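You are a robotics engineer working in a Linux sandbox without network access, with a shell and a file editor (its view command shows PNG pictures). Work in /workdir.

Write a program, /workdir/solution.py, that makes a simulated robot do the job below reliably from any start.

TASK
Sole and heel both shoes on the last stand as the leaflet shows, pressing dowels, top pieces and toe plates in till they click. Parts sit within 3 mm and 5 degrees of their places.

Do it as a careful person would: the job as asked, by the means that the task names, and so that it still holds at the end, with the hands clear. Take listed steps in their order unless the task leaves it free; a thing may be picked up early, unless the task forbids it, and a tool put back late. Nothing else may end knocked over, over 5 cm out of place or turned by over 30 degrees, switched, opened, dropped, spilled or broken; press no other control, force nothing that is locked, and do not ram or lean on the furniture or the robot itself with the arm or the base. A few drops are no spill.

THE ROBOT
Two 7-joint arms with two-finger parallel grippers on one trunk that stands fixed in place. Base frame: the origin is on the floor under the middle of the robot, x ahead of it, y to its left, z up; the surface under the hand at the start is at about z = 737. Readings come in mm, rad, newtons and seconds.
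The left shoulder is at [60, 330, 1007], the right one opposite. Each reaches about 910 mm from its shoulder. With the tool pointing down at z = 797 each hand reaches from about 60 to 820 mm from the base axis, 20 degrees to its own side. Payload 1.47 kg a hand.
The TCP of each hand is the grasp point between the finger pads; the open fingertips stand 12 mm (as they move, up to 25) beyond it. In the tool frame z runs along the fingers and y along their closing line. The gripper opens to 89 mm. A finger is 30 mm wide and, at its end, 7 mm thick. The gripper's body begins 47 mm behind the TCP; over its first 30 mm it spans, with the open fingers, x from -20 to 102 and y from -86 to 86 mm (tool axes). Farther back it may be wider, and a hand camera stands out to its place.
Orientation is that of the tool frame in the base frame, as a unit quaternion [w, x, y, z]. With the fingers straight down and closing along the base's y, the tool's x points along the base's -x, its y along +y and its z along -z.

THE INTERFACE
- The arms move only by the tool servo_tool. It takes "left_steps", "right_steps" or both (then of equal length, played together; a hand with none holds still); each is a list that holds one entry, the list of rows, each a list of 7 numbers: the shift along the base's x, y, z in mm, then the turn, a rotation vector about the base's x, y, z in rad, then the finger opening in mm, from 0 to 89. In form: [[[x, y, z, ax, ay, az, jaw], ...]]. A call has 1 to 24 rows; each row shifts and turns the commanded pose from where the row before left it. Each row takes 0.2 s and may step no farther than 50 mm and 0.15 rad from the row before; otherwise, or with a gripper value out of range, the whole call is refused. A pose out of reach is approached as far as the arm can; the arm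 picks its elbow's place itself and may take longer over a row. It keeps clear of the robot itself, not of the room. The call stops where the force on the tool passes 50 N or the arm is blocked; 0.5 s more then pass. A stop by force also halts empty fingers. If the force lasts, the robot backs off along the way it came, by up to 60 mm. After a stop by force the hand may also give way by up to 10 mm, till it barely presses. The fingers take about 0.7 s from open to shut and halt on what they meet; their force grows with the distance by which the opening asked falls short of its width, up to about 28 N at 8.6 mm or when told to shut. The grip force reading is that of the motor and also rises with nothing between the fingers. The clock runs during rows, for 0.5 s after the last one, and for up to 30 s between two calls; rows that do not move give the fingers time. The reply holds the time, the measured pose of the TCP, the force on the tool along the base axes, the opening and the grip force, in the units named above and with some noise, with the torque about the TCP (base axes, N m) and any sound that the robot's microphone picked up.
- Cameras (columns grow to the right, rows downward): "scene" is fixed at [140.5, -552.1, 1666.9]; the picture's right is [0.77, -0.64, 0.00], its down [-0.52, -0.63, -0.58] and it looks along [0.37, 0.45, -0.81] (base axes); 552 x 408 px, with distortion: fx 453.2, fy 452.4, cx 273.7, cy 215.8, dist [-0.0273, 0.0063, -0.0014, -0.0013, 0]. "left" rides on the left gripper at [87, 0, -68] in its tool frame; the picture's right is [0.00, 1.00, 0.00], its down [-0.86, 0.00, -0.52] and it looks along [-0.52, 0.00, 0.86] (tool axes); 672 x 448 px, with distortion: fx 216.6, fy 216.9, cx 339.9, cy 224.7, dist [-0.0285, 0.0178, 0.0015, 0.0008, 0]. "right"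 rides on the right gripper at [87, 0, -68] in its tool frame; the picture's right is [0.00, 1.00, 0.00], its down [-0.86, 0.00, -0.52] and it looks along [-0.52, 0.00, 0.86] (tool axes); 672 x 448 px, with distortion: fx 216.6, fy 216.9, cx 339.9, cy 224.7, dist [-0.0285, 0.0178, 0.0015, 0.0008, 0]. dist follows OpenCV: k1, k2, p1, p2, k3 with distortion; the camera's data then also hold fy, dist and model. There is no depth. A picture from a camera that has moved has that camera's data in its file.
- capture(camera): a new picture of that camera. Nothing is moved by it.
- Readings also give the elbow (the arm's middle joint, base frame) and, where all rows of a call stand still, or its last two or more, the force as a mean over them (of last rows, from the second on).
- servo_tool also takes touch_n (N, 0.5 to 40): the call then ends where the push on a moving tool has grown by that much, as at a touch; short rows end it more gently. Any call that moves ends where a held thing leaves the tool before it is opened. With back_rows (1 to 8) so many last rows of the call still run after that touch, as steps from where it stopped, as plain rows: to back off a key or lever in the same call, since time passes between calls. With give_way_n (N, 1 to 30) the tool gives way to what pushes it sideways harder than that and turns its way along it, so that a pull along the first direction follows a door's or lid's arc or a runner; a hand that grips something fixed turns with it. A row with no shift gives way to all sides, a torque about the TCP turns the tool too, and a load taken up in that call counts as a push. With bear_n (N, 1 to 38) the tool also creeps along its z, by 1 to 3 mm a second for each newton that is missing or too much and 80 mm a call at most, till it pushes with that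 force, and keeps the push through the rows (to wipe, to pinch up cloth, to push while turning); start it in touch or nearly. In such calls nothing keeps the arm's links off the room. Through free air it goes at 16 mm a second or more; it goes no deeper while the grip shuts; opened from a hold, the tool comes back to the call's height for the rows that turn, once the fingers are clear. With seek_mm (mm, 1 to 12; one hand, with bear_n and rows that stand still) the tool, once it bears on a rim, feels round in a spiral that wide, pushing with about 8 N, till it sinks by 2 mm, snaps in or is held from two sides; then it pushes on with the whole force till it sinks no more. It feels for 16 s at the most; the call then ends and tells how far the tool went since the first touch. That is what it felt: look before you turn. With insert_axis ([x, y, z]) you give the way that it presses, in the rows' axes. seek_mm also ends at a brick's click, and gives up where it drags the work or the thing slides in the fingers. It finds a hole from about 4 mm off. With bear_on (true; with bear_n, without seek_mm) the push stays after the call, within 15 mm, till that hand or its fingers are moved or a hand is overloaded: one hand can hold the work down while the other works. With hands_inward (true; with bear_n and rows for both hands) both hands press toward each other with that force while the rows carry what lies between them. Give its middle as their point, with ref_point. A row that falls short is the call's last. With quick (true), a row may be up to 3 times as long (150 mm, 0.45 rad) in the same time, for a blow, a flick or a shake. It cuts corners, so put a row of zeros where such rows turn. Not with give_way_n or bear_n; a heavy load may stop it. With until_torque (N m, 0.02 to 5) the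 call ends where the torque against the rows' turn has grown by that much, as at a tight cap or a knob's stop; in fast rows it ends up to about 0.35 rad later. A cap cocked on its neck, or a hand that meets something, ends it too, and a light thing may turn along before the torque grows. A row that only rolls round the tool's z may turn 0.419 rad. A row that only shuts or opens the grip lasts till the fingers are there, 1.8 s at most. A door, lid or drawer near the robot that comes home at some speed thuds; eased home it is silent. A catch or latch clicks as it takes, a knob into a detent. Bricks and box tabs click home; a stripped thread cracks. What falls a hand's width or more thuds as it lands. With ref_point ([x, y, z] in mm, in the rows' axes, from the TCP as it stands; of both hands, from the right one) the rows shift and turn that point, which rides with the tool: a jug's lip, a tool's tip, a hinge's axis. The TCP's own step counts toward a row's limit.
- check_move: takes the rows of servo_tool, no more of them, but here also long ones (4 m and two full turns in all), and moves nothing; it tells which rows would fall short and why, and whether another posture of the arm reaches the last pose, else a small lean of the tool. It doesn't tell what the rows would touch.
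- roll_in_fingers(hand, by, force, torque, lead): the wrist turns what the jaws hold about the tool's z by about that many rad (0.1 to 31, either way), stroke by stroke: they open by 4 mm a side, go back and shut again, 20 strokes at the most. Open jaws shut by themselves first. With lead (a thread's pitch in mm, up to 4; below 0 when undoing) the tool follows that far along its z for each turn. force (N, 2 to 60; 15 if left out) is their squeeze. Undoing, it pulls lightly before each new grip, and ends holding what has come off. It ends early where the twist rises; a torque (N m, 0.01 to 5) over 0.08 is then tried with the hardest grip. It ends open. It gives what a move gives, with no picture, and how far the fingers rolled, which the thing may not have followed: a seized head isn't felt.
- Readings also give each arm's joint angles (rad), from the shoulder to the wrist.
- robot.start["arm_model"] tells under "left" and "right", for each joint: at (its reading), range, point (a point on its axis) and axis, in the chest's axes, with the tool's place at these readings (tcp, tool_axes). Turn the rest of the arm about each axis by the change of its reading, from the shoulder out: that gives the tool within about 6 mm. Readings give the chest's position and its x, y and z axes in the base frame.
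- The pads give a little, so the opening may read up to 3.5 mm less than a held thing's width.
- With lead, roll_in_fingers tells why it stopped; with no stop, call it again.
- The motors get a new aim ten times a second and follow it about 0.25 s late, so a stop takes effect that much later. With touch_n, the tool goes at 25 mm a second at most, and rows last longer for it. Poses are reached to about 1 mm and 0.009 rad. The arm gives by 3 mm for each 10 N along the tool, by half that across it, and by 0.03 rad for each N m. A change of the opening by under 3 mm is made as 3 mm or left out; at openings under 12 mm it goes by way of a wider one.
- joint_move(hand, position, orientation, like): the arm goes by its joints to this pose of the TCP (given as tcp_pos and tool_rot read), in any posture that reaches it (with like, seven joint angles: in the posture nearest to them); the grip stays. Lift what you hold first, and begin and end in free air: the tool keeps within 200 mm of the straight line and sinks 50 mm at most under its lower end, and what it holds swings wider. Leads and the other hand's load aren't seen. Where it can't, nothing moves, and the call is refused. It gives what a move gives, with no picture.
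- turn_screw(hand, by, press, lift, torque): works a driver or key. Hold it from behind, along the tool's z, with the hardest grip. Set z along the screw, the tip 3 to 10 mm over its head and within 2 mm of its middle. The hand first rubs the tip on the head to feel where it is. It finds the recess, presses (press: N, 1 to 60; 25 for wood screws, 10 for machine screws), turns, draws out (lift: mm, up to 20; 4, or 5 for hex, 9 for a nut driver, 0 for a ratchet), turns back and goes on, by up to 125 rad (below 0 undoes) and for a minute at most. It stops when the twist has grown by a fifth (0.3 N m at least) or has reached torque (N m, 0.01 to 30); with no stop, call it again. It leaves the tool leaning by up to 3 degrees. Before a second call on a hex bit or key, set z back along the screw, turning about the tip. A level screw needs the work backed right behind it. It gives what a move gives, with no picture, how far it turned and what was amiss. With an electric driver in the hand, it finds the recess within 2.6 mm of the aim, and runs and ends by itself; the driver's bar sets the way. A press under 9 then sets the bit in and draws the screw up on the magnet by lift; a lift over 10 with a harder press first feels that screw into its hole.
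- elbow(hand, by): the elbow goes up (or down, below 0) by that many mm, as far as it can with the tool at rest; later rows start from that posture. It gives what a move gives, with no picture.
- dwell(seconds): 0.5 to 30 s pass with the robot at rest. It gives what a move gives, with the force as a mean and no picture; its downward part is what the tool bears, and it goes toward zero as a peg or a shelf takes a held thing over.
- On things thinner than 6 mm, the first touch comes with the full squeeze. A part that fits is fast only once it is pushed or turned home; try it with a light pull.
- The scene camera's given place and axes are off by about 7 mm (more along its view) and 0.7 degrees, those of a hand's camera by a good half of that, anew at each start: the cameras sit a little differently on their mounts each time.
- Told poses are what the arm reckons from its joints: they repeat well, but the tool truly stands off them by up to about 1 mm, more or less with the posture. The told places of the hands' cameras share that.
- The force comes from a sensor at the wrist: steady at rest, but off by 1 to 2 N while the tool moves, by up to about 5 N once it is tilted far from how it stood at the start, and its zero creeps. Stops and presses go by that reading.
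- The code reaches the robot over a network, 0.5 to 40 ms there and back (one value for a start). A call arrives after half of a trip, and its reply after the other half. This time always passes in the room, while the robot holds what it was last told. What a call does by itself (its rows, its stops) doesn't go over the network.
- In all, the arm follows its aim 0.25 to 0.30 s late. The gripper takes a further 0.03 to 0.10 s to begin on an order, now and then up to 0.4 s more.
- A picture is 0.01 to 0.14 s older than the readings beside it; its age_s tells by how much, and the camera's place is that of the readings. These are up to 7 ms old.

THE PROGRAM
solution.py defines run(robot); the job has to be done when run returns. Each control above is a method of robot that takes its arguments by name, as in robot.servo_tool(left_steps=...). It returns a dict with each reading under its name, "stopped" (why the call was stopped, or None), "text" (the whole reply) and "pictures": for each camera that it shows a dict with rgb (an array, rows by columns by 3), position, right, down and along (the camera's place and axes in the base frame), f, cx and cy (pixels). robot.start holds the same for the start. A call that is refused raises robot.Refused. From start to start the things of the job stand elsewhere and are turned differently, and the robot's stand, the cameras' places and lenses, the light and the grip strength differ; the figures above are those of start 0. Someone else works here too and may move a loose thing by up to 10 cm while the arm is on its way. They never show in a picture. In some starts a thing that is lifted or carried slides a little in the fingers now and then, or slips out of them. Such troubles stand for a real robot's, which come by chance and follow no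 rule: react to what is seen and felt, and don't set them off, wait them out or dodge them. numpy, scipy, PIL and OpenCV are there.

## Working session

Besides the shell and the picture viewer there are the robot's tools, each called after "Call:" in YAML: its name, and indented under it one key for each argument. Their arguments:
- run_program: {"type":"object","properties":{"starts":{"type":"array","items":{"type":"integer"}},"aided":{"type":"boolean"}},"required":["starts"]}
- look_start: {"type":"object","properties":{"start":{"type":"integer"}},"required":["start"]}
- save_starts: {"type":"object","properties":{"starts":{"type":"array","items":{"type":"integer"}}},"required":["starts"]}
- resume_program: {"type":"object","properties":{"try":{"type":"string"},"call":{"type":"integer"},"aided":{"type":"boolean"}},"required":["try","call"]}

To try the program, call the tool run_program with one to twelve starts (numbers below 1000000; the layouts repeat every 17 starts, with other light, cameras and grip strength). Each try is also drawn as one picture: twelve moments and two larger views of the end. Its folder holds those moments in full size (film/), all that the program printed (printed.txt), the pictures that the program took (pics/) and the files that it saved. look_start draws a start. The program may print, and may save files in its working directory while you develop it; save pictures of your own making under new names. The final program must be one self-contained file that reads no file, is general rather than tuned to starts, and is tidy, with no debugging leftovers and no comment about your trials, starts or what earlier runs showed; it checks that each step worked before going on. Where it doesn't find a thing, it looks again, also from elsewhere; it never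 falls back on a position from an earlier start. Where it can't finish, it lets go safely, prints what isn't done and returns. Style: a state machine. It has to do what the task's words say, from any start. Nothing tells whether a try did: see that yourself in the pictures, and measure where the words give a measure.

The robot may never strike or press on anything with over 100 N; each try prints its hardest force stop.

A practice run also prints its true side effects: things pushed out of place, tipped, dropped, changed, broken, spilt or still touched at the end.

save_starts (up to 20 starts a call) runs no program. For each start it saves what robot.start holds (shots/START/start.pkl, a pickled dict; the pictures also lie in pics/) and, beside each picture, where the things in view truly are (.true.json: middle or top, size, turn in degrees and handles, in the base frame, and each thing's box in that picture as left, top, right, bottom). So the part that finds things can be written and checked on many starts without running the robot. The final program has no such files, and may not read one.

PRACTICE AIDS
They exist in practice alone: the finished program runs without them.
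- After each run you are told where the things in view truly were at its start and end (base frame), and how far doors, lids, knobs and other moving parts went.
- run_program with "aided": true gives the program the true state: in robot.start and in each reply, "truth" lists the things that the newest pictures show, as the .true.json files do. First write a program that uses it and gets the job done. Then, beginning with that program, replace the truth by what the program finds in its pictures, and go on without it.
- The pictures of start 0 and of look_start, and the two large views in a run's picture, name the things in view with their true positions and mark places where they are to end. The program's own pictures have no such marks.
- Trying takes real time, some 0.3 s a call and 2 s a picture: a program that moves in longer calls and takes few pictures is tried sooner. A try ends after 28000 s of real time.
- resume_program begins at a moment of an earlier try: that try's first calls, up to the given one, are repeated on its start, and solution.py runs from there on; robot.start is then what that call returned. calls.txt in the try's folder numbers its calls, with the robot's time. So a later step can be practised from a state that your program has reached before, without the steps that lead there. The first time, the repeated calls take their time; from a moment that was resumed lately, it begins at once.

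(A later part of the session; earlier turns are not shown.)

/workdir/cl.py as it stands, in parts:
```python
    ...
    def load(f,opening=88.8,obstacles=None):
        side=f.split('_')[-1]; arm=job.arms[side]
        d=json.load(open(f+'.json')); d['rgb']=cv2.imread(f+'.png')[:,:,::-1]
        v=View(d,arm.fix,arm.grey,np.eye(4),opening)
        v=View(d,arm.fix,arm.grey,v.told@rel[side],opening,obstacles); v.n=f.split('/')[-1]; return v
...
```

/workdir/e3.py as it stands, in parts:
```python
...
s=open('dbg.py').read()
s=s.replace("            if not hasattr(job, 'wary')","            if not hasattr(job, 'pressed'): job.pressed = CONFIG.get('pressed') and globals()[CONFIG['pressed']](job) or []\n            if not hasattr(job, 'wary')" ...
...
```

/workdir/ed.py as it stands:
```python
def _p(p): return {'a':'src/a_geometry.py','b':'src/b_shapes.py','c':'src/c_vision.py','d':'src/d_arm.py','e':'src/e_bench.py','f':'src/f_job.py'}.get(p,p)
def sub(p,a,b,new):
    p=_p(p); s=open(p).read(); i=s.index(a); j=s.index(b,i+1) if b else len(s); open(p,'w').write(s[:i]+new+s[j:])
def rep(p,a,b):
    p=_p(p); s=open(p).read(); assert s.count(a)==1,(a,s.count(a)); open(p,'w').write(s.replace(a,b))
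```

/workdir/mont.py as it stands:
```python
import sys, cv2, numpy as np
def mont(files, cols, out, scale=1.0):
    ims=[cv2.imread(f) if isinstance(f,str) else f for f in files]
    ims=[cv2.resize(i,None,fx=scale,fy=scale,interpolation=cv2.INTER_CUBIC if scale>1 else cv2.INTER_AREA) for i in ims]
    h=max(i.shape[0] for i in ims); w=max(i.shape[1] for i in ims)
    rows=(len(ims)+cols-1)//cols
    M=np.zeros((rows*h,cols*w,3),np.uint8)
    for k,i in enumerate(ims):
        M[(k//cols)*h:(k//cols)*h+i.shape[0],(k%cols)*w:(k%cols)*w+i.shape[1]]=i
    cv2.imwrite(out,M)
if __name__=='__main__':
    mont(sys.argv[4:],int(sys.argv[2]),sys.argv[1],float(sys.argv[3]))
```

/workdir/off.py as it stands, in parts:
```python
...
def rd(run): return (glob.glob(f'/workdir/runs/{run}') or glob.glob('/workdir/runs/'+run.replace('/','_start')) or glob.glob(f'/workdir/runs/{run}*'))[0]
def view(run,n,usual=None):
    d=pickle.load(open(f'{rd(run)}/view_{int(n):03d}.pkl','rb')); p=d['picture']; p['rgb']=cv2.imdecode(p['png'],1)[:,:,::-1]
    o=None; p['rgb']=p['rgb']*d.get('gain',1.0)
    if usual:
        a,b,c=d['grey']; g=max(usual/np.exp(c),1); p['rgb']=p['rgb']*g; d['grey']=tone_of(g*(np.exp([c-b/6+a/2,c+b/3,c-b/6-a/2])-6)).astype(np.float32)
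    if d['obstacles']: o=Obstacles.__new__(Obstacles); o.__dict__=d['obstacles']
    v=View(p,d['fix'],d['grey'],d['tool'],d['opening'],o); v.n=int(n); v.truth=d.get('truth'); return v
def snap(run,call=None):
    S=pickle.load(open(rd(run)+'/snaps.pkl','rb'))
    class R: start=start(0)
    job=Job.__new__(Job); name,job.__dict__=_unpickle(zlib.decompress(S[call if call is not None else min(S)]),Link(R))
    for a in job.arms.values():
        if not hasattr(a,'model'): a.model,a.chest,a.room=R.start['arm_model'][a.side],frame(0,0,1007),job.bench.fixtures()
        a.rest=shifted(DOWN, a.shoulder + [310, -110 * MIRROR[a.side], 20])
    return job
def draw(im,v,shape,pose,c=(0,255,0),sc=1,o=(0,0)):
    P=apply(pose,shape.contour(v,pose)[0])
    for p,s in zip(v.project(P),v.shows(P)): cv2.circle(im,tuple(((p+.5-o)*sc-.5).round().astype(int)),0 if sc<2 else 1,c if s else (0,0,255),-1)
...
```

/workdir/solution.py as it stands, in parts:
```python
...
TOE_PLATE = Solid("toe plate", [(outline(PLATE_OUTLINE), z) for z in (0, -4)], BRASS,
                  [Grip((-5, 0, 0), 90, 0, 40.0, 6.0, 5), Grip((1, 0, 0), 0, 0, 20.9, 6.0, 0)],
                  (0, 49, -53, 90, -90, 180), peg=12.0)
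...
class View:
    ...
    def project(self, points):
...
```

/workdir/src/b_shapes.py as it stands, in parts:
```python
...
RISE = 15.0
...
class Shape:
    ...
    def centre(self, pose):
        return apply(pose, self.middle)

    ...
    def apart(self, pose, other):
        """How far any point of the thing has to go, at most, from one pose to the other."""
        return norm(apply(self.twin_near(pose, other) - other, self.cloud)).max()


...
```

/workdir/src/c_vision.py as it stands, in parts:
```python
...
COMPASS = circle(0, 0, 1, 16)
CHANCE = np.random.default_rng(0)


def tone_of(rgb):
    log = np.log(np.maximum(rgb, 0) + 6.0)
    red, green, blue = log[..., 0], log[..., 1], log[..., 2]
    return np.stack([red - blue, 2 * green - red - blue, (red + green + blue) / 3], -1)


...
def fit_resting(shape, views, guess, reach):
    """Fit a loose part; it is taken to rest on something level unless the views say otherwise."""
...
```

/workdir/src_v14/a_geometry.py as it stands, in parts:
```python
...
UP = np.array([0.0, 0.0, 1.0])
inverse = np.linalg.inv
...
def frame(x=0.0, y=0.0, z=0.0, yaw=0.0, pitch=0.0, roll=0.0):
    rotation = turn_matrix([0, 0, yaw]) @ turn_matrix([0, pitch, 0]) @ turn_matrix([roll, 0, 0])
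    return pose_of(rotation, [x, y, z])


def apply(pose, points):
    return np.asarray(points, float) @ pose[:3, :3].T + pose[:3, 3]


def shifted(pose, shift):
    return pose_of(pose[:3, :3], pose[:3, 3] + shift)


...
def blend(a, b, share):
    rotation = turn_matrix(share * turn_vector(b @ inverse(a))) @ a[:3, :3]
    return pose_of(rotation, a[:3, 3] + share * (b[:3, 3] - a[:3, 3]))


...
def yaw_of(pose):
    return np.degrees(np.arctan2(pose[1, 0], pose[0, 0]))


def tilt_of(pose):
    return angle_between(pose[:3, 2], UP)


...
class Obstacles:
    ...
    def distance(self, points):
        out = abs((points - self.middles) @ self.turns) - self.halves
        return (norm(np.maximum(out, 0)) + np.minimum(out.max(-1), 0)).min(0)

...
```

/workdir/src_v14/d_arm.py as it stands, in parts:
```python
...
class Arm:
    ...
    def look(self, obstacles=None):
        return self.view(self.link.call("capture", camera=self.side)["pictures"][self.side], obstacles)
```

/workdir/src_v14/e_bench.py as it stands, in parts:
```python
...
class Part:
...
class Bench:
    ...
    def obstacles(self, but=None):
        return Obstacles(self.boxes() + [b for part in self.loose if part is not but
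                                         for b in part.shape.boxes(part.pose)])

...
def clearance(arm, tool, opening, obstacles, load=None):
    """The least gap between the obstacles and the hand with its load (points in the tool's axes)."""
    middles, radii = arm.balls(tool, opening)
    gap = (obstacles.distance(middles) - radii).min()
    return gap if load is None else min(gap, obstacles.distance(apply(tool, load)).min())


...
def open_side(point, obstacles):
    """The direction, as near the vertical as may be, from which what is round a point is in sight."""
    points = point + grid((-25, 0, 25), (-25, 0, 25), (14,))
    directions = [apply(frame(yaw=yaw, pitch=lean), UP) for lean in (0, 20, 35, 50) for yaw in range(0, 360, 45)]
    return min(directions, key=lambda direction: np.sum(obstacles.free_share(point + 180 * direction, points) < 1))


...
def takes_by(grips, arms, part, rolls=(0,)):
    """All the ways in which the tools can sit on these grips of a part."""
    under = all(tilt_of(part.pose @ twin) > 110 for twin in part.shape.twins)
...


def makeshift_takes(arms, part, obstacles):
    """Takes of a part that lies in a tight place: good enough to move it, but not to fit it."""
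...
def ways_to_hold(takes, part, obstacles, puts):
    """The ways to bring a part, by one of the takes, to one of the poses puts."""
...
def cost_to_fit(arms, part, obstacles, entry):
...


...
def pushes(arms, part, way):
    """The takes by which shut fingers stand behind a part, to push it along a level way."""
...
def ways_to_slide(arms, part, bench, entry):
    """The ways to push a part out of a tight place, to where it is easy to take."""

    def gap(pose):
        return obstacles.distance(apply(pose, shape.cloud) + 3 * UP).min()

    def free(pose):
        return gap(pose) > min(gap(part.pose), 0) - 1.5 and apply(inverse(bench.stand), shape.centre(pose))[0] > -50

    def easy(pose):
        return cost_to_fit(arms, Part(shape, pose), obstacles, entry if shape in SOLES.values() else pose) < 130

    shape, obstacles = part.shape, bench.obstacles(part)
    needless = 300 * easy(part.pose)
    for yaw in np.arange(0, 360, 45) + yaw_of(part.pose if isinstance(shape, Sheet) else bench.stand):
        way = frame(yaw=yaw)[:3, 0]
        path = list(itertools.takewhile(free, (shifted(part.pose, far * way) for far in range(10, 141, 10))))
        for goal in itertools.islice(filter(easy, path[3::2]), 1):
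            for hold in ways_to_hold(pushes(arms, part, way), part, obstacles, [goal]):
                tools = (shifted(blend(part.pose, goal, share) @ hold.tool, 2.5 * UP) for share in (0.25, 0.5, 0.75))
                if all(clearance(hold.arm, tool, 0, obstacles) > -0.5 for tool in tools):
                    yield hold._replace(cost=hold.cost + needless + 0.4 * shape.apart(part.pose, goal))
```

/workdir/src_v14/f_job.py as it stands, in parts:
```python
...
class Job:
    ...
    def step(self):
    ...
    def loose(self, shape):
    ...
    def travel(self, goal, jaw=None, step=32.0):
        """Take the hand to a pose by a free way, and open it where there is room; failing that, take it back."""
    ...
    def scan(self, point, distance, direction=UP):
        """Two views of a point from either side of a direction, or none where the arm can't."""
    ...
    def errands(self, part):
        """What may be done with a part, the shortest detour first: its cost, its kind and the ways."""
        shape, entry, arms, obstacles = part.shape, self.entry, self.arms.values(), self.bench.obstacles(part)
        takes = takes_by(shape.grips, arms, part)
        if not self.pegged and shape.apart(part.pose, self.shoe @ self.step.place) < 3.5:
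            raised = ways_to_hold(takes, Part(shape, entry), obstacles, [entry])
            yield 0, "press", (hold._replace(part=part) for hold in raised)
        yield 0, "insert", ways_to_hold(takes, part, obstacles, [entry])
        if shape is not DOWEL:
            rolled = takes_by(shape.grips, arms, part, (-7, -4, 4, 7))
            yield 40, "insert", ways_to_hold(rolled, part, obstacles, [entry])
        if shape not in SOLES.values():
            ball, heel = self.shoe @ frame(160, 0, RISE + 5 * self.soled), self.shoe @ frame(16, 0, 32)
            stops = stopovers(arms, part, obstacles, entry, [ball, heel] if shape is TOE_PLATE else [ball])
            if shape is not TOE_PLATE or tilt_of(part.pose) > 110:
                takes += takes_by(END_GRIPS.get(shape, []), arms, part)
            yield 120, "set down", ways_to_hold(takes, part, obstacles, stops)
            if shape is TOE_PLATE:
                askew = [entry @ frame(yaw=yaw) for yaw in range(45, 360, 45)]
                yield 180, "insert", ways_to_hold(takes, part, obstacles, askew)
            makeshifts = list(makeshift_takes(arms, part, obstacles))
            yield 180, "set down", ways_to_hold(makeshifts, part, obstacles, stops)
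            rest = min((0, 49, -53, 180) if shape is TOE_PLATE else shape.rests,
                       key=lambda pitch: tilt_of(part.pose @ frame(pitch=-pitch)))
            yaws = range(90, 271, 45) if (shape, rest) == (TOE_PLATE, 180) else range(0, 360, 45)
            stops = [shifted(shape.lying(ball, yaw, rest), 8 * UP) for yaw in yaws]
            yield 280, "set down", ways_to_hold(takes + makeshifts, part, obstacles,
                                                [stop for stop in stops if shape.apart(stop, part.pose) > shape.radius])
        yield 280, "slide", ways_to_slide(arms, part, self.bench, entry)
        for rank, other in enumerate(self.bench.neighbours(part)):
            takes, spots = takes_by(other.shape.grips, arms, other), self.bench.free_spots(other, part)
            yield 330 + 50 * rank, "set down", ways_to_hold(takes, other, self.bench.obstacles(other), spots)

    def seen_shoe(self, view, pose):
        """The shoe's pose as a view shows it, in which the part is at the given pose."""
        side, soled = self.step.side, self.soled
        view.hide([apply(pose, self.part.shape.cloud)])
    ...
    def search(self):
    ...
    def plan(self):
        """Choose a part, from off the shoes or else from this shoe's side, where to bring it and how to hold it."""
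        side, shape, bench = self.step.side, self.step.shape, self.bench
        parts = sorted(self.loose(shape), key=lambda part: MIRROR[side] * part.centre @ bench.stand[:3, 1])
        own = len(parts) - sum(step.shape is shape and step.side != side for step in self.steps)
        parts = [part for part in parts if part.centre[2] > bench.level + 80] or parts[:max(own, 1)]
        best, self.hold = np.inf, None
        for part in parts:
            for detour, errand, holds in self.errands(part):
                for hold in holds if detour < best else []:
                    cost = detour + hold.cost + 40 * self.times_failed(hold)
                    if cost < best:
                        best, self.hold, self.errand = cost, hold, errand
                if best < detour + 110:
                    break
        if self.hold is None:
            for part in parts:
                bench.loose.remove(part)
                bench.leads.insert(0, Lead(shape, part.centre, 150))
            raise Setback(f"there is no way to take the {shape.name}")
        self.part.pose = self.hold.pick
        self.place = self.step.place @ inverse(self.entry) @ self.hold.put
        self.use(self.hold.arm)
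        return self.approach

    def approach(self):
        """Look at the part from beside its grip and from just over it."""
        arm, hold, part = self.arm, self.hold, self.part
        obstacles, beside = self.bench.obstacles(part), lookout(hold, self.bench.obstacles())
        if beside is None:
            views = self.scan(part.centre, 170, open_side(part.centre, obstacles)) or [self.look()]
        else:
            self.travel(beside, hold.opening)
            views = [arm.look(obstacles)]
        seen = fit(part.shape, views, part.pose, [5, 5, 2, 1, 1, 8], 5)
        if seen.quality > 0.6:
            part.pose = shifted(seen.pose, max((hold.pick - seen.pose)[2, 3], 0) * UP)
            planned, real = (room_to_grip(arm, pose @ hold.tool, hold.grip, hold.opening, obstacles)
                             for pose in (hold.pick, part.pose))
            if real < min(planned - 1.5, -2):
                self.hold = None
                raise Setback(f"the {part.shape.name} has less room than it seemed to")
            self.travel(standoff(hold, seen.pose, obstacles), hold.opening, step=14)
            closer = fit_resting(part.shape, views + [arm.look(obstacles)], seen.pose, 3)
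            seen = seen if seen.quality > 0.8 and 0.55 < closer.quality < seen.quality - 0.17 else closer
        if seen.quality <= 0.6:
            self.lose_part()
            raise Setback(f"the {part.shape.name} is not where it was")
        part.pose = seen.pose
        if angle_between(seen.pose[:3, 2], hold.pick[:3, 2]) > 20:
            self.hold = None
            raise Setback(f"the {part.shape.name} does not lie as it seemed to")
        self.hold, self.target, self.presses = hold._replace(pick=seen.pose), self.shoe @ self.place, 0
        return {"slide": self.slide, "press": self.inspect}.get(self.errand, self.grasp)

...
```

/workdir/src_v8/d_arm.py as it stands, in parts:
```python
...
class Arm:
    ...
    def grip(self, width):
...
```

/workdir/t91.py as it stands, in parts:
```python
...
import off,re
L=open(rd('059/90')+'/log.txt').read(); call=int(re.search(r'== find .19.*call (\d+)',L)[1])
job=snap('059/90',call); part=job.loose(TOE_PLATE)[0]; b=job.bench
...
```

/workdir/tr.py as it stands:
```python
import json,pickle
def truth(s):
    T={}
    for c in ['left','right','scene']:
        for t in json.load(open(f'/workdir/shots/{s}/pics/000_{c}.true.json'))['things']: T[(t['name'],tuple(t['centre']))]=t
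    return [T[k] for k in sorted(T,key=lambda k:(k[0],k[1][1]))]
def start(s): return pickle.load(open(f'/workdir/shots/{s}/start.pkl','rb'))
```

```bash
cat /tmp/bash_jobs.1000/050bf34b9410/stdout /tmp/bash_jobs.1000/050bf34b9410/stderr | cut -c1-260; cd /workdir; nproc; cmp c_new.txt src/c_vision.py; grep -n "ROOM_BLOCKS =" -A8 src/b_shapes.py | cut -c1-150; grep -n "MAT_BLOCKS =" -A6 src/b_shapes.py | cut -c1-150; cat > t101.py <<'E'
from off import *
ST['quiet']=1
S=pickle.load(open(rd('071_start137')+'/snaps.pkl','rb')); say([k for k in S if k>520][:12])
job=snap('071_start137',547); b=job.bench
say([(p.shape.name,ps(p.pose)) for p in b.loose])
part=b.loose[0]; obs=b.obstacles(part); shape=part.shape
say('in stand',apply(inverse(b.stand),part.centre).round(1),'in mat',apply(inverse(b.mats['left']),part.centre).round(1),'level',b.level)
gap=lambda pose: obs.distance(apply(pose,shape.cloud)+3*UP).min()
say('gap',gap(part.pose))
for yaw in np.arange(0,360,45)+yaw_of(b.stand):
    way=frame(yaw=yaw)[:3,0]
    P=[shifted(part.pose,far*way) for far in range(10,141,10)]
    H=list(ways_to_hold(pushes(job.arms.values(),part,way),part,obs,[part.pose]))
    say(round(yaw),[round(gap(p)) for p in P],'pushes',len(H),[round(min(cost_to_fit(job.arms.values(),Part(shape,p),obs,p),999)) for p in P[3::2]])
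E
python3 t101.py
```

```text
('066_start104', 'right', 0, 0) ['-dowel [ 584. -501.  768.] 0.87']
('066_start105', 'right', 0, 0) ['-dowel [ 589. -396.  774.] 0.85']
('066_start110', 'right', 0, 0) ['-pale lift [ 732. -242.  767.] 0.99']
('069_start111', 'right', 0, 0) ['+toe plate [ 545. -470.  746.] 0.87']
('069_start116', 'right', 0, 0) ['+toe plate [ 557. -454.  760.] 0.93']
('071_start142', 'right', 0, 0) ['-dowel [ 736. -309.  776.] 0.82']
('071_start143', 'right', 0, 0) ['+sole [ 446. -175.  759.] 0.99', '+pale lift [ 546. -274.  752.] 0.98', '+shank [ 383. -426.  749.] 0.97', '+dowel [ 520. -423.  759.] 0.99', '+dowel [ 475. -423.  760.] 0.96', '+dowel [ 574. -281.  754.] 0.81']
('071_start144', 'left', 155, 0) ['+sole [792. 203. 736.] 0.93', '+pale lift [671. 384. 752.] 0.98', '+cork filler [757. 153. 766.] 0.79']
('071_start144', 'right', 170, 0.1) ['+sole [ 638. -138.  760.] 0.99', '+pale lift [ 733. -242.  752.] 0.98', '+cork filler [ 633. -326.  750.] 0.97', '+cork filler [773. 110. 750.] 0.85', '+shank [ 563. -387.  750.] 0.98', '+dowel [ 656. -387.  761.] 0.92', '
2
269:ROOM_BLOCKS = [((-200, -1000, 0), (800, 1000, -200)),
270-               ((-600, 642, -200), (800, 1000, 1000)), ((494, -1000, -200), (800, 1000, 1000)),
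271-               ((-70, -596, 0), (280, -1000, 32)), ((-90, -660, 0), (50, -1000, 130)),
272-               ((-22, -109, 0), (120, 109, 10)), ((26, -85, 0), (54, 85, 16)), ((15, -75, 0), (65, 75, 16)),
273-               *(((x - 6, y - 6, 0), (x + 6, y + 6, 15)) for x, y in BOLTS)]
274-# A shoe's upper and its post: x from, x to, half the width, depth under the heel seat.
275-SHOE_BLOCKS = [(-22, 140, 26, 52), (-16, 100, 18, 80), (140, 190, 24, 34), (26, 58, 16, 120)]
276-# The right-hand mat, its rests and its holders: x from, x to, y from, y to, height over the bench.
277-MAT_BLOCKS = [(-155, 155, -155, 155, 8), (-105, -65, 96, 120, 18), (30, 90, 93, 123, 33),
277:MAT_BLOCKS = [(-155, 155, -155, 155, 8), (-105, -65, 96, 120, 18), (30, 90, 93, 123, 33),
278-              (-132, 132, -5, 21, 18), (-132, 28, -93, -67, 18), (-91, -83, -152, -132, 18),
279-              (-47, -39, -152, -132, 18), (17, 83, -150, -130, 23), (88, 106, -89, -71, 22)]
280-FOOT = Sheet("foot", [rectangle(-22, 120, -109, 109)], [circle(x, y, 6) for x, y in BOLTS], 10.0, None, step=10.0)
281-MAT = Sheet("mat", [rectangle(-155, 155, -155, 155)], [], 8.0,
282-            Colour((-0.3, 0.01, -0.2), (0.13, 0.08, 0.9)), step=10.0)
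283-LEAFLET = Sheet("leaflet", [rectangle(0, 315, -210, 210)], [], 0.0,
[522, 528, 532, 534, 538, 542, 547, 551, 557, 561, 566, 571]
[('toe plate', '[426.32 201.79 750.27] yaw -82.9 tilt 115.1')]
in stand [ 114.9  116.5 -113.4] in mat [ -49.2 -166.6   10.8] level 740.9397936349997
gap 2.440933948878012
3 [3, 3, 3, 3, 3, 3, 3, 3, 3, 3, 3, 3, 3, 3] pushes 1 [999, 999, 999, 999, 999, 999]
48 [-2, -4, -5, -5, -5, -5, -5, -5, -5, -6, -5, -5, -5, -5] pushes 0 [999, 999, 999, 999, 999, 999]
93 [-4, -5, -5, -5, -5, -5, -5, -5, -5, -5, -5, -5, -5, -5] pushes 0 [999, 999, 999, 999, 999, 999]
138 [-2, -4, -5, -5, -5, -6, -11, -9, -5, -5, -5, -4, -4, -4] pushes 13 [999, 999, 999, 999, 999, 999]
183 [2, 2, 2, 2, 2, 1, 1, 1, 1, 1, 1, 0, 3, 3] pushes 11 [999, 999, 999, 999, 999, 999]
228 [-2, -5, -5, -5, -5, -5, -11, -13, -9, -15, -8, -8, -8, -8] pushes 2 [999, 999, 999, 999, 999, 999]
273 [-4, -5, -5, -5, -5, -5, -5, -5, -5, -5, -5, -5, -5, -5] pushes 0 [999, 999, 999, 999, 999, 999]
318 [-2, -5, -4, 3, 3, 3, 3, 3, 3, 3, 3, 3, 3, 3] pushes 2 [999, 999, 999, 999, 999, 999]
```

```bash
cd /workdir && python3 - <<'E'
from ed import *
rep('c','''    """How like a colour the tones are; their fourth value tells whether red, or red and green, are burnt out."""
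    off, burnt = tone[..., :3] - np.float32(colour.middle), tone[..., 3]
    lost_red = np.clip(-off[..., 0], 0, 0.35 * np.minimum(burnt, 1))
    lost_green = np.clip(lost_red - off[..., 1], 0, 0.5 * np.maximum(burnt - 1, 0))
    off[..., 0] += lost_red
    off[..., 1] += lost_green - lost_red
''','''    """How like a colour the tones are; their fourth value is how much warmth may have been burnt out."""
    off = tone[..., :3] - np.float32(colour.middle)
    lost = np.clip(-off[..., 0], 0, tone[..., 3])
    off[..., 0] += lost
    off[..., 1] -= np.clip(off[..., 1], -lost / 2, lost)
''')
rep('c','''        self.tone = np.dstack([tone_of(smooth) - grey, np.float32(smooth[..., :2] > 240).sum(2)])
''','''        overexposure = np.clip(grey[2] + grey[0] / 2 - np.log(BRIGHT_BENCH), 0, 0.38)
        self.tone = np.dstack([tone_of(smooth) - grey, np.float32(overexposure * (smooth[..., 0] > 240))])
''')
rep('c','''CHANCE = np.random.default_rng(0)
''','''CHANCE = np.random.default_rng(0)
BRIGHT_BENCH = 120.0                      # where the bench shows brighter than this, pale things burn out
''')
rep('e','''    """The ways to push a part out of a tight place, to where it is easy to take."""
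''','''    """The ways to push a part out of a tight place: to where it is easy to take, or else as far as it goes."""
''')
rep('e','''        path = list(itertools.takewhile(free, (shifted(part.pose, far * way) for far in range(10, 141, 10))))
        for goal in itertools.islice(filter(easy, path[3::2]), 1):
            for hold in ways_to_hold(pushes(arms, part, way), part, obstacles, [goal]):
                tools = (shifted(blend(part.pose, goal, share) @ hold.tool, 2.5 * UP) for share in (0.25, 0.5, 0.75))
                if all(clearance(hold.arm, tool, 0, obstacles) > -0.5 for tool in tools):
                    yield hold._replace(cost=hold.cost + needless + 0.4 * shape.apart(part.pose, goal))
''','''        stops = list(itertools.takewhile(free, (shifted(part.pose, far * way) for far in range(10, 141, 10))))[3::2]
        sure = list(itertools.islice(filter(easy, stops), 1))
        for goal in sure or stops[-1:]:
            doubt = 0 if sure else 500 - 3 * obstacles.distance(shape.centre(goal)[None] + 100 * UP)[0]
            for hold in ways_to_hold(pushes(arms, part, way), part, obstacles, [goal]):
                tools = (shifted(blend(part.pose, goal, share) @ hold.tool, 2.5 * UP) for share in (0.25, 0.5, 0.75))
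                if all(clearance(hold.arm, tool, 0, obstacles) > -0.5 for tool in tools):
                    yield hold._replace(cost=hold.cost + needless + doubt + 0.4 * shape.apart(part.pose, goal))
''')
E
grep -n "CONFIG" dbg.py | cut -c1-220; cat > t102.py <<'E'
from off import *
import re
ST['quiet']=1
for f in sorted(glob.glob('runs/0[5-7]*/log.txt')):
    L=open(f).read().split('\n'); run=f.split('/')[1]
    calls=[int(re.search(r'call (\d+)',[x for x in L[:i] if x.startswith('== plan')][-1])[1]) for i,l in enumerate(L) if 'no way to take' in l]
    for call in calls[:1]:
        try: job=snap(run,call)
        except Exception as e: say(run,call,'no snap',repr(e)[:40]); continue
        b=job.bench
        for part in job.loose(job.step.shape):
            t=time.time(); H=sorted(ways_to_slide(job.arms.values(),part,b,job.entry),key=lambda h:h.cost)
            D={}
            for h in H: D.setdefault(tuple(int(x) for x in (part.shape.centre(h.put)-part.centre)[:2]),round(h.cost))
            say(run,call,part.shape.name,apply(inverse(b.stand),part.centre).round(),'tilt',round(tilt_of(part.pose)),D,round(time.time()-t))
E
timeout 550 python3 t102.py
```

```text
12:    if _LOG and (CONFIG.get('loud') or CONFIG.get('snap') or 'Traceback' in str(a[0])): _bi.print(*a)
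76:        def persistent_load(s, p): return dict(shape=_SHAPES.get(p[1]), link=link, none=None)[p[0]] if p[0] != 'class' else _OldHold if p[1] == 'Hold' and CONFIG.get('old') else globals()[p[1]]
85:        if name == 'find' and (20 - len(self.steps) >= CONFIG.get('stop', 99) or _S['calls'] > CONFIG.get('cap', 850)): return None
86:        if name == 'find' and 20 - len(self.steps) in CONFIG.get('skip', ()):
88:        if name in CONFIG.get('hook', {}): return globals()[CONFIG['hook'][name]](self, f)
102:        if CONFIG.get('snap'):
104:            name, job.__dict__ = _unpickle(_zl.decompress(_b64.b64decode(CONFIG['snap'])), link)
105:            _S['calls'] = CONFIG['call']
111:            if not hasattr(job, 'pressed'): job.pressed = CONFIG.get('pressed') and globals()[CONFIG['pressed']](job) or []
114:                if not hasattr(a, 'model'): a.model, a.chest, a.room = CONFIG['models'][a.side], frame(0, 0, 1007), job.bench.fixtures()
116:            job.run(getattr(job, CONFIG.get('state', name)))
051_start56 284 dowel [  25.  -26. -106.] tilt 90 {} 40
066_start105 529 toe plate [ 172.   71. -124.] tilt 180 {} 15
071_start137 547 toe plate [ 115.  116. -113.] tilt 115 {} 3
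```

```bash
cd /workdir && cat build.py | cut -c1-200; cat > t101.py <<'E'
from off import *
ST['quiet']=1
job=snap('071_start137',547); b=job.bench
part=b.loose[0]; obs=b.obstacles(part); shape=part.shape
for yaw in np.array([0,180])+yaw_of(b.stand):
    way=frame(yaw=yaw)[:3,0]
    for far in (0,20,40,60,80,100,120,140):
        goal=shifted(part.pose,far*way)
        H=list(ways_to_hold(pushes(job.arms.values(),part,way),part,obs,[goal]))
        M=list(makeshift_takes(job.arms.values(),Part(shape,goal),obs)) if far%40==0 or far==140 else None
        say(round(yaw),far,len(H),[round(min(clearance(h.arm,shifted(blend(part.pose,goal,s)@h.tool,2.5*UP),0,obs) for s in (.25,.5,.75))) for h in H],None if M is None else [round(t.grip.cost) for t in M], M and len(list(ways_to_hold(M,Part(shape,goal),obs,[goal]))))
E
python3 t101.py
```

```text
"""build.py clean | build.py "dict(...)" [run call] [extra.py]"""
import sys,glob,pickle,base64
src=''.join(open(f).read() for f in sorted(glob.glob('/workdir/src/*.py')))
if sys.argv[1]!='clean':
    cfg=eval(sys.argv[1]); rest=sys.argv[2:]; extra=''
    if rest and rest[-1].endswith('.py'): extra=open(rest.pop()).read()
    if rest:
        S=pickle.load(open(glob.glob(f'/workdir/runs/{rest[0]}*/snaps.pkl')[0],'rb')); cfg['call']=int(rest[1]); import tr; cfg['models']=tr.start(0)['arm_model']; cfg['snap']=base64.b64encode(S[cfg['
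    src+=f'\nCONFIG={cfg!r}\n'+open('/workdir/dbg.py').read()+extra
if sys.argv[1]=='clean': src=''.join(l for l in src.splitlines(True) if not l.rstrip().endswith('# DEBUG'))
compile(src,'solution.py','exec'); open('/workdir/solution.py','w').write(src); print(len(src.splitlines()),'lines')
3 0 1 [0] [40, 42, 50, 39, 75, 69, 91] 5
3 20 1 [1] None None
3 40 1 [1] [29, 34, 28, 29, 27, 35] 6
3 60 1 [1] None None
3 80 1 [1] [21, 21, 21, 32, 22, 33] 6
3 100 1 [1] None None
3 120 1 [1] [8, 18, 7, 26, 18, 26, 69, 58, 77, 54, 47] 9
3 140 0 [] [5, 13, 12, 5, 12, 60, 40, 41, 53, 59, 38, 32] 11
183 0 11 [-1, -1, 3, 3, 3, 3, 1, 3, 1, 1, 1] [40, 42, 50, 39, 75, 69, 91] 5
183 20 8 [-1, -1, 3, 1, 2, 1, 2, 1] None None
183 40 7 [-1, -1, -1, 1, 0, 1, 0] [38, 39, 47, 39, 86, 86, 68, 69, 71] 4
183 60 7 [-1, -1, -1, 1, 0, 1, 0] None None
183 80 5 [-1, -1, -1, 1, 1] [41, 48, 99, 98, 45, 44, 66, 66, 86, 99, 99] 4
183 100 1 [-1] None None
183 120 1 [-1] [35, 69, 55, 92, 52, 70, 68, 44, 66, 58, 85] 3
183 140 0 [] [18, 19, 31, 47, 18, 59, 33, 67, 51, 66, 76] 4
```

```bash
cd /workdir && cp src_v14/e_bench.py src/ && python3 - <<'E'
from ed import *
rep('f','''                                                [stop for stop in stops if shape.apart(stop, part.pose) > shape.radius])
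''','''                                                [stop for stop in stops if shape.apart(stop, part.pose) > shape.radius])
            foot = np.r_[part.centre[:2], apply(part.pose, shape.cloud)[:, 2].min()]
            toppling = [ball @ frame(yaw=yaw) @ shifted(part.pose, -foot) for yaw in range(0, 360, 45)]
            yield 480, "set down", ways_to_hold(takes + makeshifts, part, obstacles, toppling)
''')
rep('f','''        """What may be done with a part, the shortest detour first: its cost, its kind and the ways."""''','''        """What may be done with a part, the short detours first: the cost of each, its kind and the ways."""''')
E
grep -n "if best < detour + 110" -B8 -A2 src/f_job.py
```

```text
368-        parts = [part for part in parts if part.centre[2] > bench.level + 80] or parts[:max(own, 1)]
369-        best, self.hold = np.inf, None
370-        for part in parts:
371-            for detour, errand, holds in self.errands(part):
372-                for hold in holds if detour < best else []:
373-                    cost = detour + hold.cost + 40 * self.times_failed(hold)
374-                    if cost < best:
375-                        best, self.hold, self.errand = cost, hold, errand
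376:                if best < detour + 110:
377-                    break
378-        if self.hold is None:
```

```bash
cd /workdir && cp src_v14/f_job.py src/ && python3 - <<'E'
from ed import *
rep('f','''        takes = takes_by(shape.grips, arms, part)
        if not self.pegged''','''        takes, makeshifts = takes_by(shape.grips, arms, part), []
        ball, heel = self.shoe @ frame(160, 0, RISE + 5 * self.soled), self.shoe @ frame(16, 0, 32)
        if not self.pegged''')
rep('f','''            ball, heel = self.shoe @ frame(160, 0, RISE + 5 * self.soled), self.shoe @ frame(16, 0, 32)
            stops''','''            stops''')
rep('f','''ways_to_hold(takes, other, self.bench.obstacles(other), spots)
''','''ways_to_hold(takes, other, self.bench.obstacles(other), spots)
        foot = np.r_[part.centre[:2], apply(part.pose, shape.cloud)[:, 2].min()]
        toppling = [ball @ frame(yaw=yaw) @ shifted(part.pose, -foot) for yaw in range(0, 360, 45)]
        yield 480, "set down", ways_to_hold(makeshifts, part, obstacles, toppling)
''')
E
python3 build.py "dict(cap=1300)" 071_start137 547
```

```text
2461 lines
```

Call:
resume_program:
  try: "071_start137"
  call: 547

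```text
start 137: the program ran to its end; ended at 1562 s after 70 calls; force stops 3, the hardest at 60 N; side effects: none; picture: runs/072_start137/film.png
truly, at the start (base frame, mm): steel shank middle [345.0, -327.0, 762.0], turned 2.0 degrees; cork filler middle [410.0, -261.0, 762.0], turned 2.0 degrees; leather sole middle [402.0, -75.0, 770.0], turned 2.0 degrees; dark heel lift middle [304.0, -178.0, 763.0], turned 2.0 degrees; pale heel lift middle [504.0, -172.0, 763.0], turned 2.0 degrees; dark heel lift middle [404.0, -175.0, 763.0], turned 2.0 degrees; steel shank middle [390.0, 509.0, 762.0], turned 4.0 degrees; cork filler middle [461.0, 451.0, 762.0], turned 4.0 degrees; leather sole middle [668.0, 162.0, 748.0], turned 52.0 degrees; dark heel lift middle [364.0, 357.0, 763.0], turned 4.0 degrees; pale heel lift middle [563.0, 371.0, 763.0], turned 4.0 degrees; dark heel lift middle [464.0, 364.0, 763.0], turned 4.0 degrees; heel dowel middle [437.0, -322.0, 771.0], turned 2.0 degrees; heel dowel middle [482.0, -320.0, 771.0], turned 2.0 degrees; rubber top piece middle [307.0, -266.0, 764.0], turned 2.0 degrees; toe plate middle [361.0, -417.0, 750.0], turned -152.0 degrees
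truly, at the end (base frame, mm): leather sole middle [422.0, 26.0, 876.0], turned 3.0 degrees; dark heel lift middle [334.0, 22.0, 886.0], turned 3.0 degrees; pale heel lift middle [334.0, 22.0, 880.0], turned 3.0 degrees; dark heel lift middle [334.0, 22.0, 874.0], turned 3.0 degrees; leather sole middle [416.0, 146.0, 876.0], turned 3.0 degrees; dark heel lift middle [328.0, 142.0, 886.0], turned 2.0 degrees; pale heel lift middle [328.0, 143.0, 880.0], turned 2.0 degrees; dark heel lift middle [328.0, 142.0, 874.0], turned 2.0 degrees; rubber top piece middle [334.0, 22.0, 894.0], turned 2.0 degrees; toe plate middle [530.0, 28.0, 882.0], turned 4.0 degrees; rubber top piece middle [328.0, 142.0, 894.0], turned 2.0 degrees; toe plate middle [425.0, 209.0, 755.0], turned -76.0 degrees; wax tin middle [315.0, -534.0, 756.0], turned -87.0 degrees; parts board middle [464.0, 372.0, 759.0], turned -86.0 degrees; cream jar middle [359.0, -612.0, 766.0], turned -87.0 degrees; dauber middle [312.0, -670.0, 781.0], turned -87.0 degrees
HOLD l 142 40 (0, 0, 0, 0) via set down
Setback: the fingers do not get round the part
HOLD l 150 40 (0, 0, 0, 0) via set down
Setback: the toe plate has less room than it seemed to
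HOLD l 139 5 (1, 0, 16, 0) via set down
Setback: the toe plate is not where it was
HOLD l 151 40 (0, 0, 0, 0) via set down
tight
Setback: the toe plate has less room than it seemed to
HOLD l 140 40 (0, 0, 0, 0) via set down
tight
Setback: the toe plate is not where it was
HOLD l 158 40 (0, 0, 0, 0) via set down
tight
Setback: the toe plate has less room than it seemed to
HOLD l 198 40 (0, 0, 0, 0) via set down
Setback: the toe plate is not where it was
HOLD l 156 40 (0, 0, 0, 0) via set down
tight
Setback: the toe plate has less room than it seemed to
HOLD l 148 40 (0, 0, 0, 0) via set down
Setback: the toe plate is not where it was
HOLD l 155 40 (0, 0, 0, 0) via set down
tight
Setback: the toe plate has less room than it seemed to
HOLD l 224 5 (1, 0, 8, 0) via set down
Setback: the toe plate has less room than it seemed to
HOLD l 149 40 (0, 0, 0, 0) via set down
tight
Setback: the toe plate does not lie as it seemed to
HOLD l 315 40 (0, 0, 0, 0) via set down
tight
Setback: the fingers do not get round the part
Not done: toe plate (left shoe)
calls 617 pics 24 real 1895
```

```bash
cd /workdir; cp clean_v14.py solution.py; grep -v "^== find\|^== recover" runs/072_start137/log.txt | sed 's/q567.*E[-0-9/]* //; s/{.stops so far.*//' | cut -c1-150 | head -24; grep "locate toe" runs/072_start137/log.txt; ls runs/072_start137 | grep view | head -3; python3 - <<'E'
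from off import *
ST['quiet']=1
run='072_start137'; F=pickle.load(open(rd(run)+'/fits.pkl','rb')); ims=[]
N=sorted(int(f[-7:-4]) for f in glob.glob(rd(run)+'/view_*'))[:8]
for n in N:
    v=view(run,n); c=v.project(np.array([425.,205,752])).round().astype(int)-40; c=c.clip(0,[672-80,448-80])
    im=cv2.resize(np.ascontiguousarray((v.rgb[c[1]:c[1]+80,c[0]:c[0]+80,::-1]*1.6).clip(0,255).astype(np.uint8)),None,fx=4,fy=4,interpolation=cv2.INTER_CUBIC)
    P=[p for k,ns,p in F if n in ns and k.startswith('toe')]
    if P: draw(im,v,TOE_PLATE,P[-1],(0,255,0),4,c)
    ims.append(im)
mont(ims,4,'/workdir/v/a.png')
E
```

```text
== plan [19] toe plate left call 547 real 1274
== approach [19] toe plate left call 547 real 1295
  plan left cost 142 w39.98624434646956 (False, 0, 0, 0) pick [425.33 211.8  768.41] yaw -85.5 tilt 135.4 put [472.85 158.33 913.22] yaw -82.6 tilt 13
>>> HOLD l 142 40 (0, 0, 0, 0) via set down
   #548 t1174 l 9 [-124.99  -57.46  -19.65] j53  -> [367.9, 256.9, 818.5] F [0.7, -0.7, -0.2] o 52.8 g 0.1  
   view 1 left
  fit toe plate v[1] q0.81 s1.00 [426.98 201.99 749.57] yaw -80.7 tilt 115.5 d [ 0.64  0.17 -0.69] [0.36 0.37 1.52]
   #550 t1178 l 13 [ 56.79 -31.13 -36.4 ] j53  -> [424.2, 225.8, 781.8] F [0.5, -0.8, -0.3] o 52.8 g 0.1  
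   view 2 left
  fit toe plate v[1, 2] q0.87 s1.00 [426.74 202.06 750.08] yaw -75.0 tilt 117.0 d [-0.15  0.04  0.55] [0.71 3.   0.08]
  fit toe plate v[1, 2] q0.31 s1.00 [426.69 200.6  748.21] yaw -166.5 tilt 90.1 d [-0.26 -0.79 -2.66] [ 1.06 -4.3  -0.92]
== grasp [19] toe plate left call 551 real 1318
   #552 t1179 l 6 [  2.15 -14.09 -13.47] j53 {'touch_n': 5} -> [427.0, 219.7, 778.5] F [0.5, -0.4, 2.6] o 53.2 g 0.9 stopped in row 4 (left hand): the
   #553 t1180 l 3 [ 0.  0. 10.] j53  -> [425.7, 220.3, 787.5] F [0.5, -0.8, -0.4] o 52.8 g 0.2  
>>> Setback: the fingers do not get round the part
== plan [19] toe plate left call 553 real 1320
== approach [19] toe plate left call 553 real 1341
  plan left cost 150 w40.00594074466488 (False, 0, 0, 0) pick [426.53 207.51 768.99] yaw 99.2 tilt 147.4 put [476.96 146.82 913.24] yaw -32.8 tilt 147
>>> HOLD l 150 40 (0, 0, 0, 0) via set down
   #554 t1206 l 24 [45.5  27.45 32.52] j53  -> [471.1, 245.8, 821.3] F [0.3, -0.7, -0.5] o 52.8 g 0.1  
   #555 t1208 l 5 [7.58 4.57 5.42] j53  -> [478.6, 250.2, 826.3] F [0.3, -0.5, -0.6] o 52.8 g 0.0  
   view 3 left
  fit toe plate v[3] q0.81 s1.00 [423.2  190.44 746.82] yaw -85.8 tilt 117.2 d [ -3.3  -11.59  -3.25] [  0.25  -0.11 -10.57]
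>>> Setback: the toe plate has less room than it seemed to
  locate toe plate v[5, 6] 1.4s [426.91 202.14 749.85] yaw -75.1 tilt 117.9
  locate toe plate v[9, 10] 1.5s [426.92 201.98 749.27] yaw -74.6 tilt 117.6
  locate toe plate v[13, 14] 1.5s [426.9  202.17 749.86] yaw -74.2 tilt 117.5
  locate toe plate v[17, 18] 2.6s [426.97 202.17 750.1 ] yaw -75.3 tilt 117.6
view_001.pkl
view_002.pkl
view_003.pkl
```

View /workdir/v/a.png

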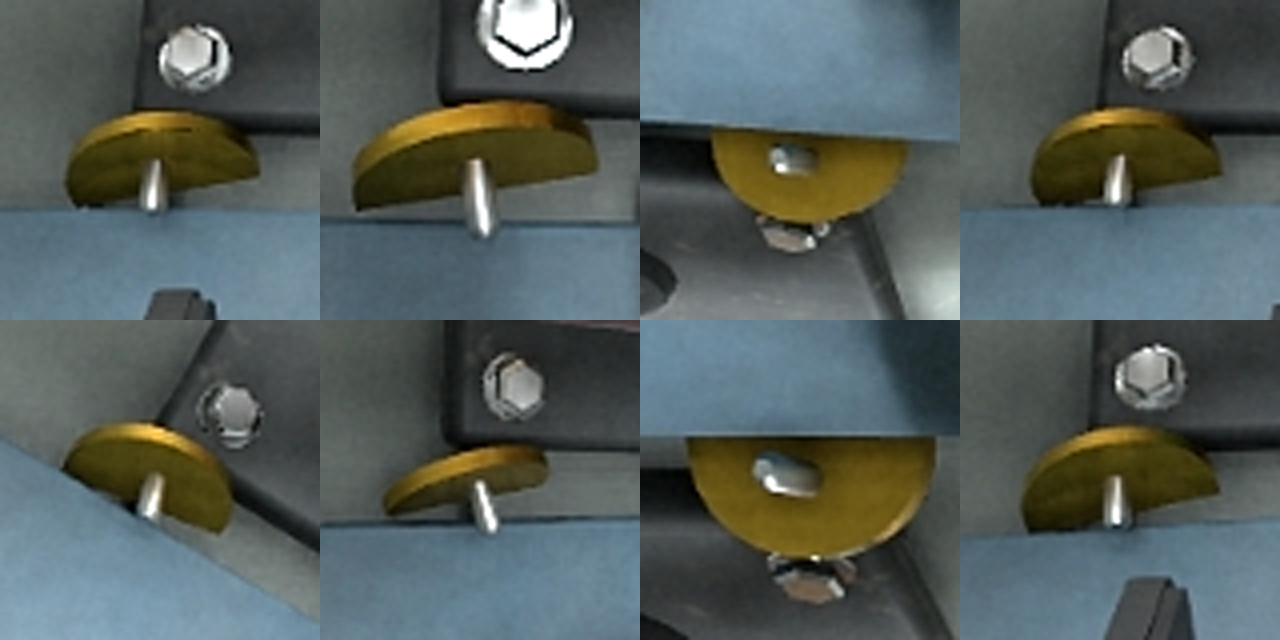

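```bash
cd /workdir && grep -n "END_GRIPS =" -A4 src/b_shapes.py; grep -n "^TOE_PLATE" -A4 src/b_shapes.py; grep "HOLD\|Setback\|fit toe plate v\[[0-9]*\]\|^  plan\|v\[7, 8\]" runs/072_start137/log.txt | cut -c1-130 | sed -n '5,24p'; cat > t103.py <<'E'
from off import *
ST['quiet']=1
run='072_start137'
S=pickle.load(open(rd(run)+'/snaps.pkl','rb')); say(list(S))
V=[view(run,n) for n in (5,6)]
job=snap('071_start137',547); p=fit_resting(TOE_PLATE,V,job.bench.loose[0].pose,3); say(ps(p.pose),p.quality)
for n in (1,2,3,4,7,8,11,12,15,16,19,20,21,22,23,24):
    v=view(run,n)
    a=rawfit(TOE_PLATE,[v],p.pose,[1,1,1,1,1,3],2); b=rawfit(TOE_PLATE,[v],p.pose,[5,5,2,1,1,8],5)
    say(n,*[f'q{s.quality:.2f} s{s.seen:.2f} d{TOE_PLATE.apart(s.pose,p.pose):.1f}' for s in (a,b)],sep=' | ')
E
python3 t103.py
```

```text
262:END_GRIPS = {SHANK: [Grip((x, 0, 0), 90, 0, 14.5, 3.8, x) for x in (28, 39)],
263-             DOWEL: [Grip((4, 0, z), 90, 90, 8.0, 8.3, z) for z in (0, 21, 28)],
264-             TOE_PLATE: [Grip((-5, 0, 0), 90, 0, 40.0, 4.2, 10),
265-                         *(Grip((0, 0, -12), yaw, 0, 5.0, 9.0, 20) for yaw in range(0, 180, 45))]}
266-# The stand is bolted down in a corner.  From its foot: the bench, two walls, the end of the bench
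258:TOE_PLATE = Solid("toe plate", [(outline(PLATE_OUTLINE), z) for z in (0, -4)], BRASS,
259-                  [Grip((-5, 0, 0), 90, 0, 40.0, 6.0, 5), Grip((1, 0, 0), 0, 0, 20.9, 6.0, 0)],
260-                  (0, 49, -53, 90, -90, 180), peg=12.0)
261-# Grips for a part of which only one end can be reached, or that lies with its pin up.
262-END_GRIPS = {SHANK: [Grip((x, 0, 0), 90, 0, 14.5, 3.8, x) for x in (28, 39)],
  plan left cost 150 w40.00594074466488 (False, 0, 0, 0) pick [426.53 207.51 768.99] yaw 99.2 tilt 147.4 put [476.96 146.82 913.24
>>> HOLD l 150 40 (0, 0, 0, 0) via set down
  fit toe plate v[3] q0.81 s1.00 [423.2  190.44 746.82] yaw -85.8 tilt 117.2 d [ -3.3  -11.59  -3.25] [  0.25  -0.11 -10.57]
>>> Setback: the toe plate has less room than it seemed to
  plan left cost 139 w5.0 (True, 0, 16, 0) pick [421.73 219.84 769.57] yaw -86.3 tilt 133.2 put [472.84 150.66 928.83] yaw -42.1 t
>>> HOLD l 139 5 (1, 0, 16, 0) via set down
  fit toe plate v[4] q0.07 s0.97 [423.01 193.14 749.92] yaw -84.1 tilt 117.2 d [-0.24  2.7  -0.16] [ 0.01 -0.02  1.73]
>>> Setback: the toe plate is not where it was
  plan left cost 151 w40.03441957801721 (False, 0, 0, 0) pick [425.14 211.47 768.8 ] yaw 94.9 tilt 137.9 put [480.91 145.37 913.18
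>>> HOLD l 151 40 (0, 0, 0, 0) via set down
  fit toe plate v[7] q0.88 s0.97 [422.67 192.43 745.91] yaw -86.1 tilt 117.8 d [-4.02 -9.68 -3.94] [  0.03  -0.41 -10.2 ]
>>> Setback: the toe plate has less room than it seemed to
  plan left cost 140 w40.004775883213426 (False, 0, 0, 0) pick [424.26 205.96 767.83] yaw -85.5 tilt 128.1 put [478.1  152.32 913.
>>> HOLD l 140 40 (0, 0, 0, 0) via set down
  fit toe plate v[8] q0.10 s1.00 [422.2  194.87 749.71] yaw -102.4 tilt 117.8 d [-0.11  2.41 -0.14] [ -0.01  -0.07 -16.22]
>>> Setback: the toe plate is not where it was
  plan left cost 158 w40.03342392959178 (False, 0, 0, 0) pick [425.33 210.56 768.01] yaw 95.5 tilt 137.5 put [480.23 145.76 913.12
>>> HOLD l 158 40 (0, 0, 0, 0) via set down
  fit toe plate v[11] q0.80 s0.97 [422.5  191.6  745.65] yaw -84.2 tilt 117.7 d [ -4.21 -10.35  -3.62] [ 0.09 -0.04 -9.54]
>>> Setback: the toe plate has less room than it seemed to
[547, 551, 553, 556, 559, 563, 566, 569, 573, 576, 579, 583, 586, 589, 593, 596, 599, 604, 609, 611]
[426.84 202.11 749.77] yaw -75.8 tilt 117.3 0.8424309725402036
1 | q0.83 s1.00 d0.3 | q0.83 s1.00 d0.5
2 | q0.88 s1.00 d0.2 | q0.88 s1.00 d0.3
3 | q0.57 s0.89 d1.1 | q0.81 s1.00 d15.6
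4 | q0.80 s1.00 d0.1 | q0.80 s1.00 d0.1
7 | q0.63 s0.94 d1.0 | q0.88 s0.97 d13.9
8 | q0.72 s1.00 d0.2 | q0.72 s1.00 d0.3
11 | q0.63 s0.91 d1.0 | q0.85 s0.97 d14.8
12 | q0.76 s1.00 d0.2 | q0.78 s1.00 d0.2
15 | q0.64 s0.92 d1.2 | q0.87 s0.97 d14.5
16 | q0.84 s1.00 d0.2 | q0.84 s1.00 d0.2
19 | q0.62 s0.91 d0.9 | q0.85 s0.97 d14.5
20 | q0.80 s1.00 d0.5 | q0.81 s1.00 d0.6
21 | q0.64 s0.91 d0.8 | q0.86 s0.97 d14.7
22 | q0.75 s0.58 d0.7 | q0.77 s0.58 d1.1
23 | q0.65 s0.95 d0.4 | q0.89 s1.00 d10.2
24 | q0.58 s0.89 d0.8 | q0.65 s0.95 d16.9
```

```bash
cd /workdir && python3 - <<'E'
from ed import *
rep('f','''        """Look at the part from beside its grip and from just over it."""''','''        """Look at the part from beside its grip (after setbacks, from its open side) and from just over it."""''')
rep('f','''        if beside is None:
            views = self.scan(part.centre, 170, open_side(part.centre, obstacles)) or [self.look()]
        else:
            self.travel(beside, hold.opening)
            views = [arm.look(obstacles)]
''','''        thorough = beside is None or len(self.failures) > 1
        views = self.scan(part.centre, 170, open_side(part.centre, obstacles)) if thorough else []
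        if not views and beside is not None:
            self.travel(beside, hold.opening)
        views = views or [arm.look(obstacles)]
''')
E
python3 build.py "dict(cap=1300)" 071_start137 547
```

```text
2461 lines
```

Call:
resume_program:
  try: "071_start137"
  call: 547

```text
start 137: the program ran to its end; ended at 1442 s after 118 calls; force stops 0; side effects: none; picture: runs/073_start137/film.png
truly, at the start (base frame, mm): steel shank middle [345.0, -327.0, 762.0], turned 2.0 degrees; cork filler middle [410.0, -261.0, 762.0], turned 2.0 degrees; leather sole middle [402.0, -75.0, 770.0], turned 2.0 degrees; dark heel lift middle [304.0, -178.0, 763.0], turned 2.0 degrees; pale heel lift middle [504.0, -172.0, 763.0], turned 2.0 degrees; dark heel lift middle [404.0, -175.0, 763.0], turned 2.0 degrees; steel shank middle [390.0, 509.0, 762.0], turned 4.0 degrees; cork filler middle [461.0, 451.0, 762.0], turned 4.0 degrees; leather sole middle [668.0, 162.0, 748.0], turned 52.0 degrees; dark heel lift middle [364.0, 357.0, 763.0], turned 4.0 degrees; pale heel lift middle [563.0, 371.0, 763.0], turned 4.0 degrees; dark heel lift middle [464.0, 364.0, 763.0], turned 4.0 degrees; heel dowel middle [437.0, -322.0, 771.0], turned 2.0 degrees; heel dowel middle [482.0, -320.0, 771.0], turned 2.0 degrees; rubber top piece middle [307.0, -266.0, 764.0], turned 2.0 degrees; toe plate middle [361.0, -417.0, 750.0], turned -152.0 degrees
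truly, at the end (base frame, mm): leather sole middle [422.0, 26.0, 876.0], turned 3.0 degrees; dark heel lift middle [334.0, 22.0, 886.0], turned 3.0 degrees; pale heel lift middle [334.0, 22.0, 880.0], turned 3.0 degrees; dark heel lift middle [334.0, 22.0, 874.0], turned 3.0 degrees; leather sole middle [416.0, 146.0, 876.0], turned 3.0 degrees; dark heel lift middle [328.0, 142.0, 886.0], turned 3.0 degrees; pale heel lift middle [328.0, 142.0, 880.0], turned 3.0 degrees; dark heel lift middle [328.0, 142.0, 874.0], turned 3.0 degrees; rubber top piece middle [334.0, 22.0, 894.0], turned 2.0 degrees; toe plate middle [530.0, 28.0, 882.0], turned 4.0 degrees; rubber top piece middle [328.0, 142.0, 894.0], turned 2.0 degrees; toe plate middle [524.0, 156.0, 882.0], turned 3.0 degrees; wax tin middle [315.0, -534.0, 756.0], turned -87.0 degrees; parts board middle [463.0, 380.0, 759.0], turned -87.0 degrees; cream jar middle [359.0, -612.0, 766.0], turned -87.0 degrees; dauber middle [312.0, -670.0, 781.0], turned -87.0 degrees
HOLD l 142 40 (0, 0, 0, 0) via set down
Setback: the fingers do not get round the part
HOLD l 145 40 (0, 0, 0, 0) via set down
Setback: the fingers do not get round the part
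HOLD l 135 40 (0, 0, 0, 0) via set down
tight
HOLD l 136 40 (1, 180, 48, 0) via set down
Setback: a mat has been moved
short toe plate 2.1
seen 0.92 [0.79 0.1  2.16] [-0.03  0.02  0.34]
before 1.5
pressed 1 26 -0.7
calls 665 pics 25 real 519
```

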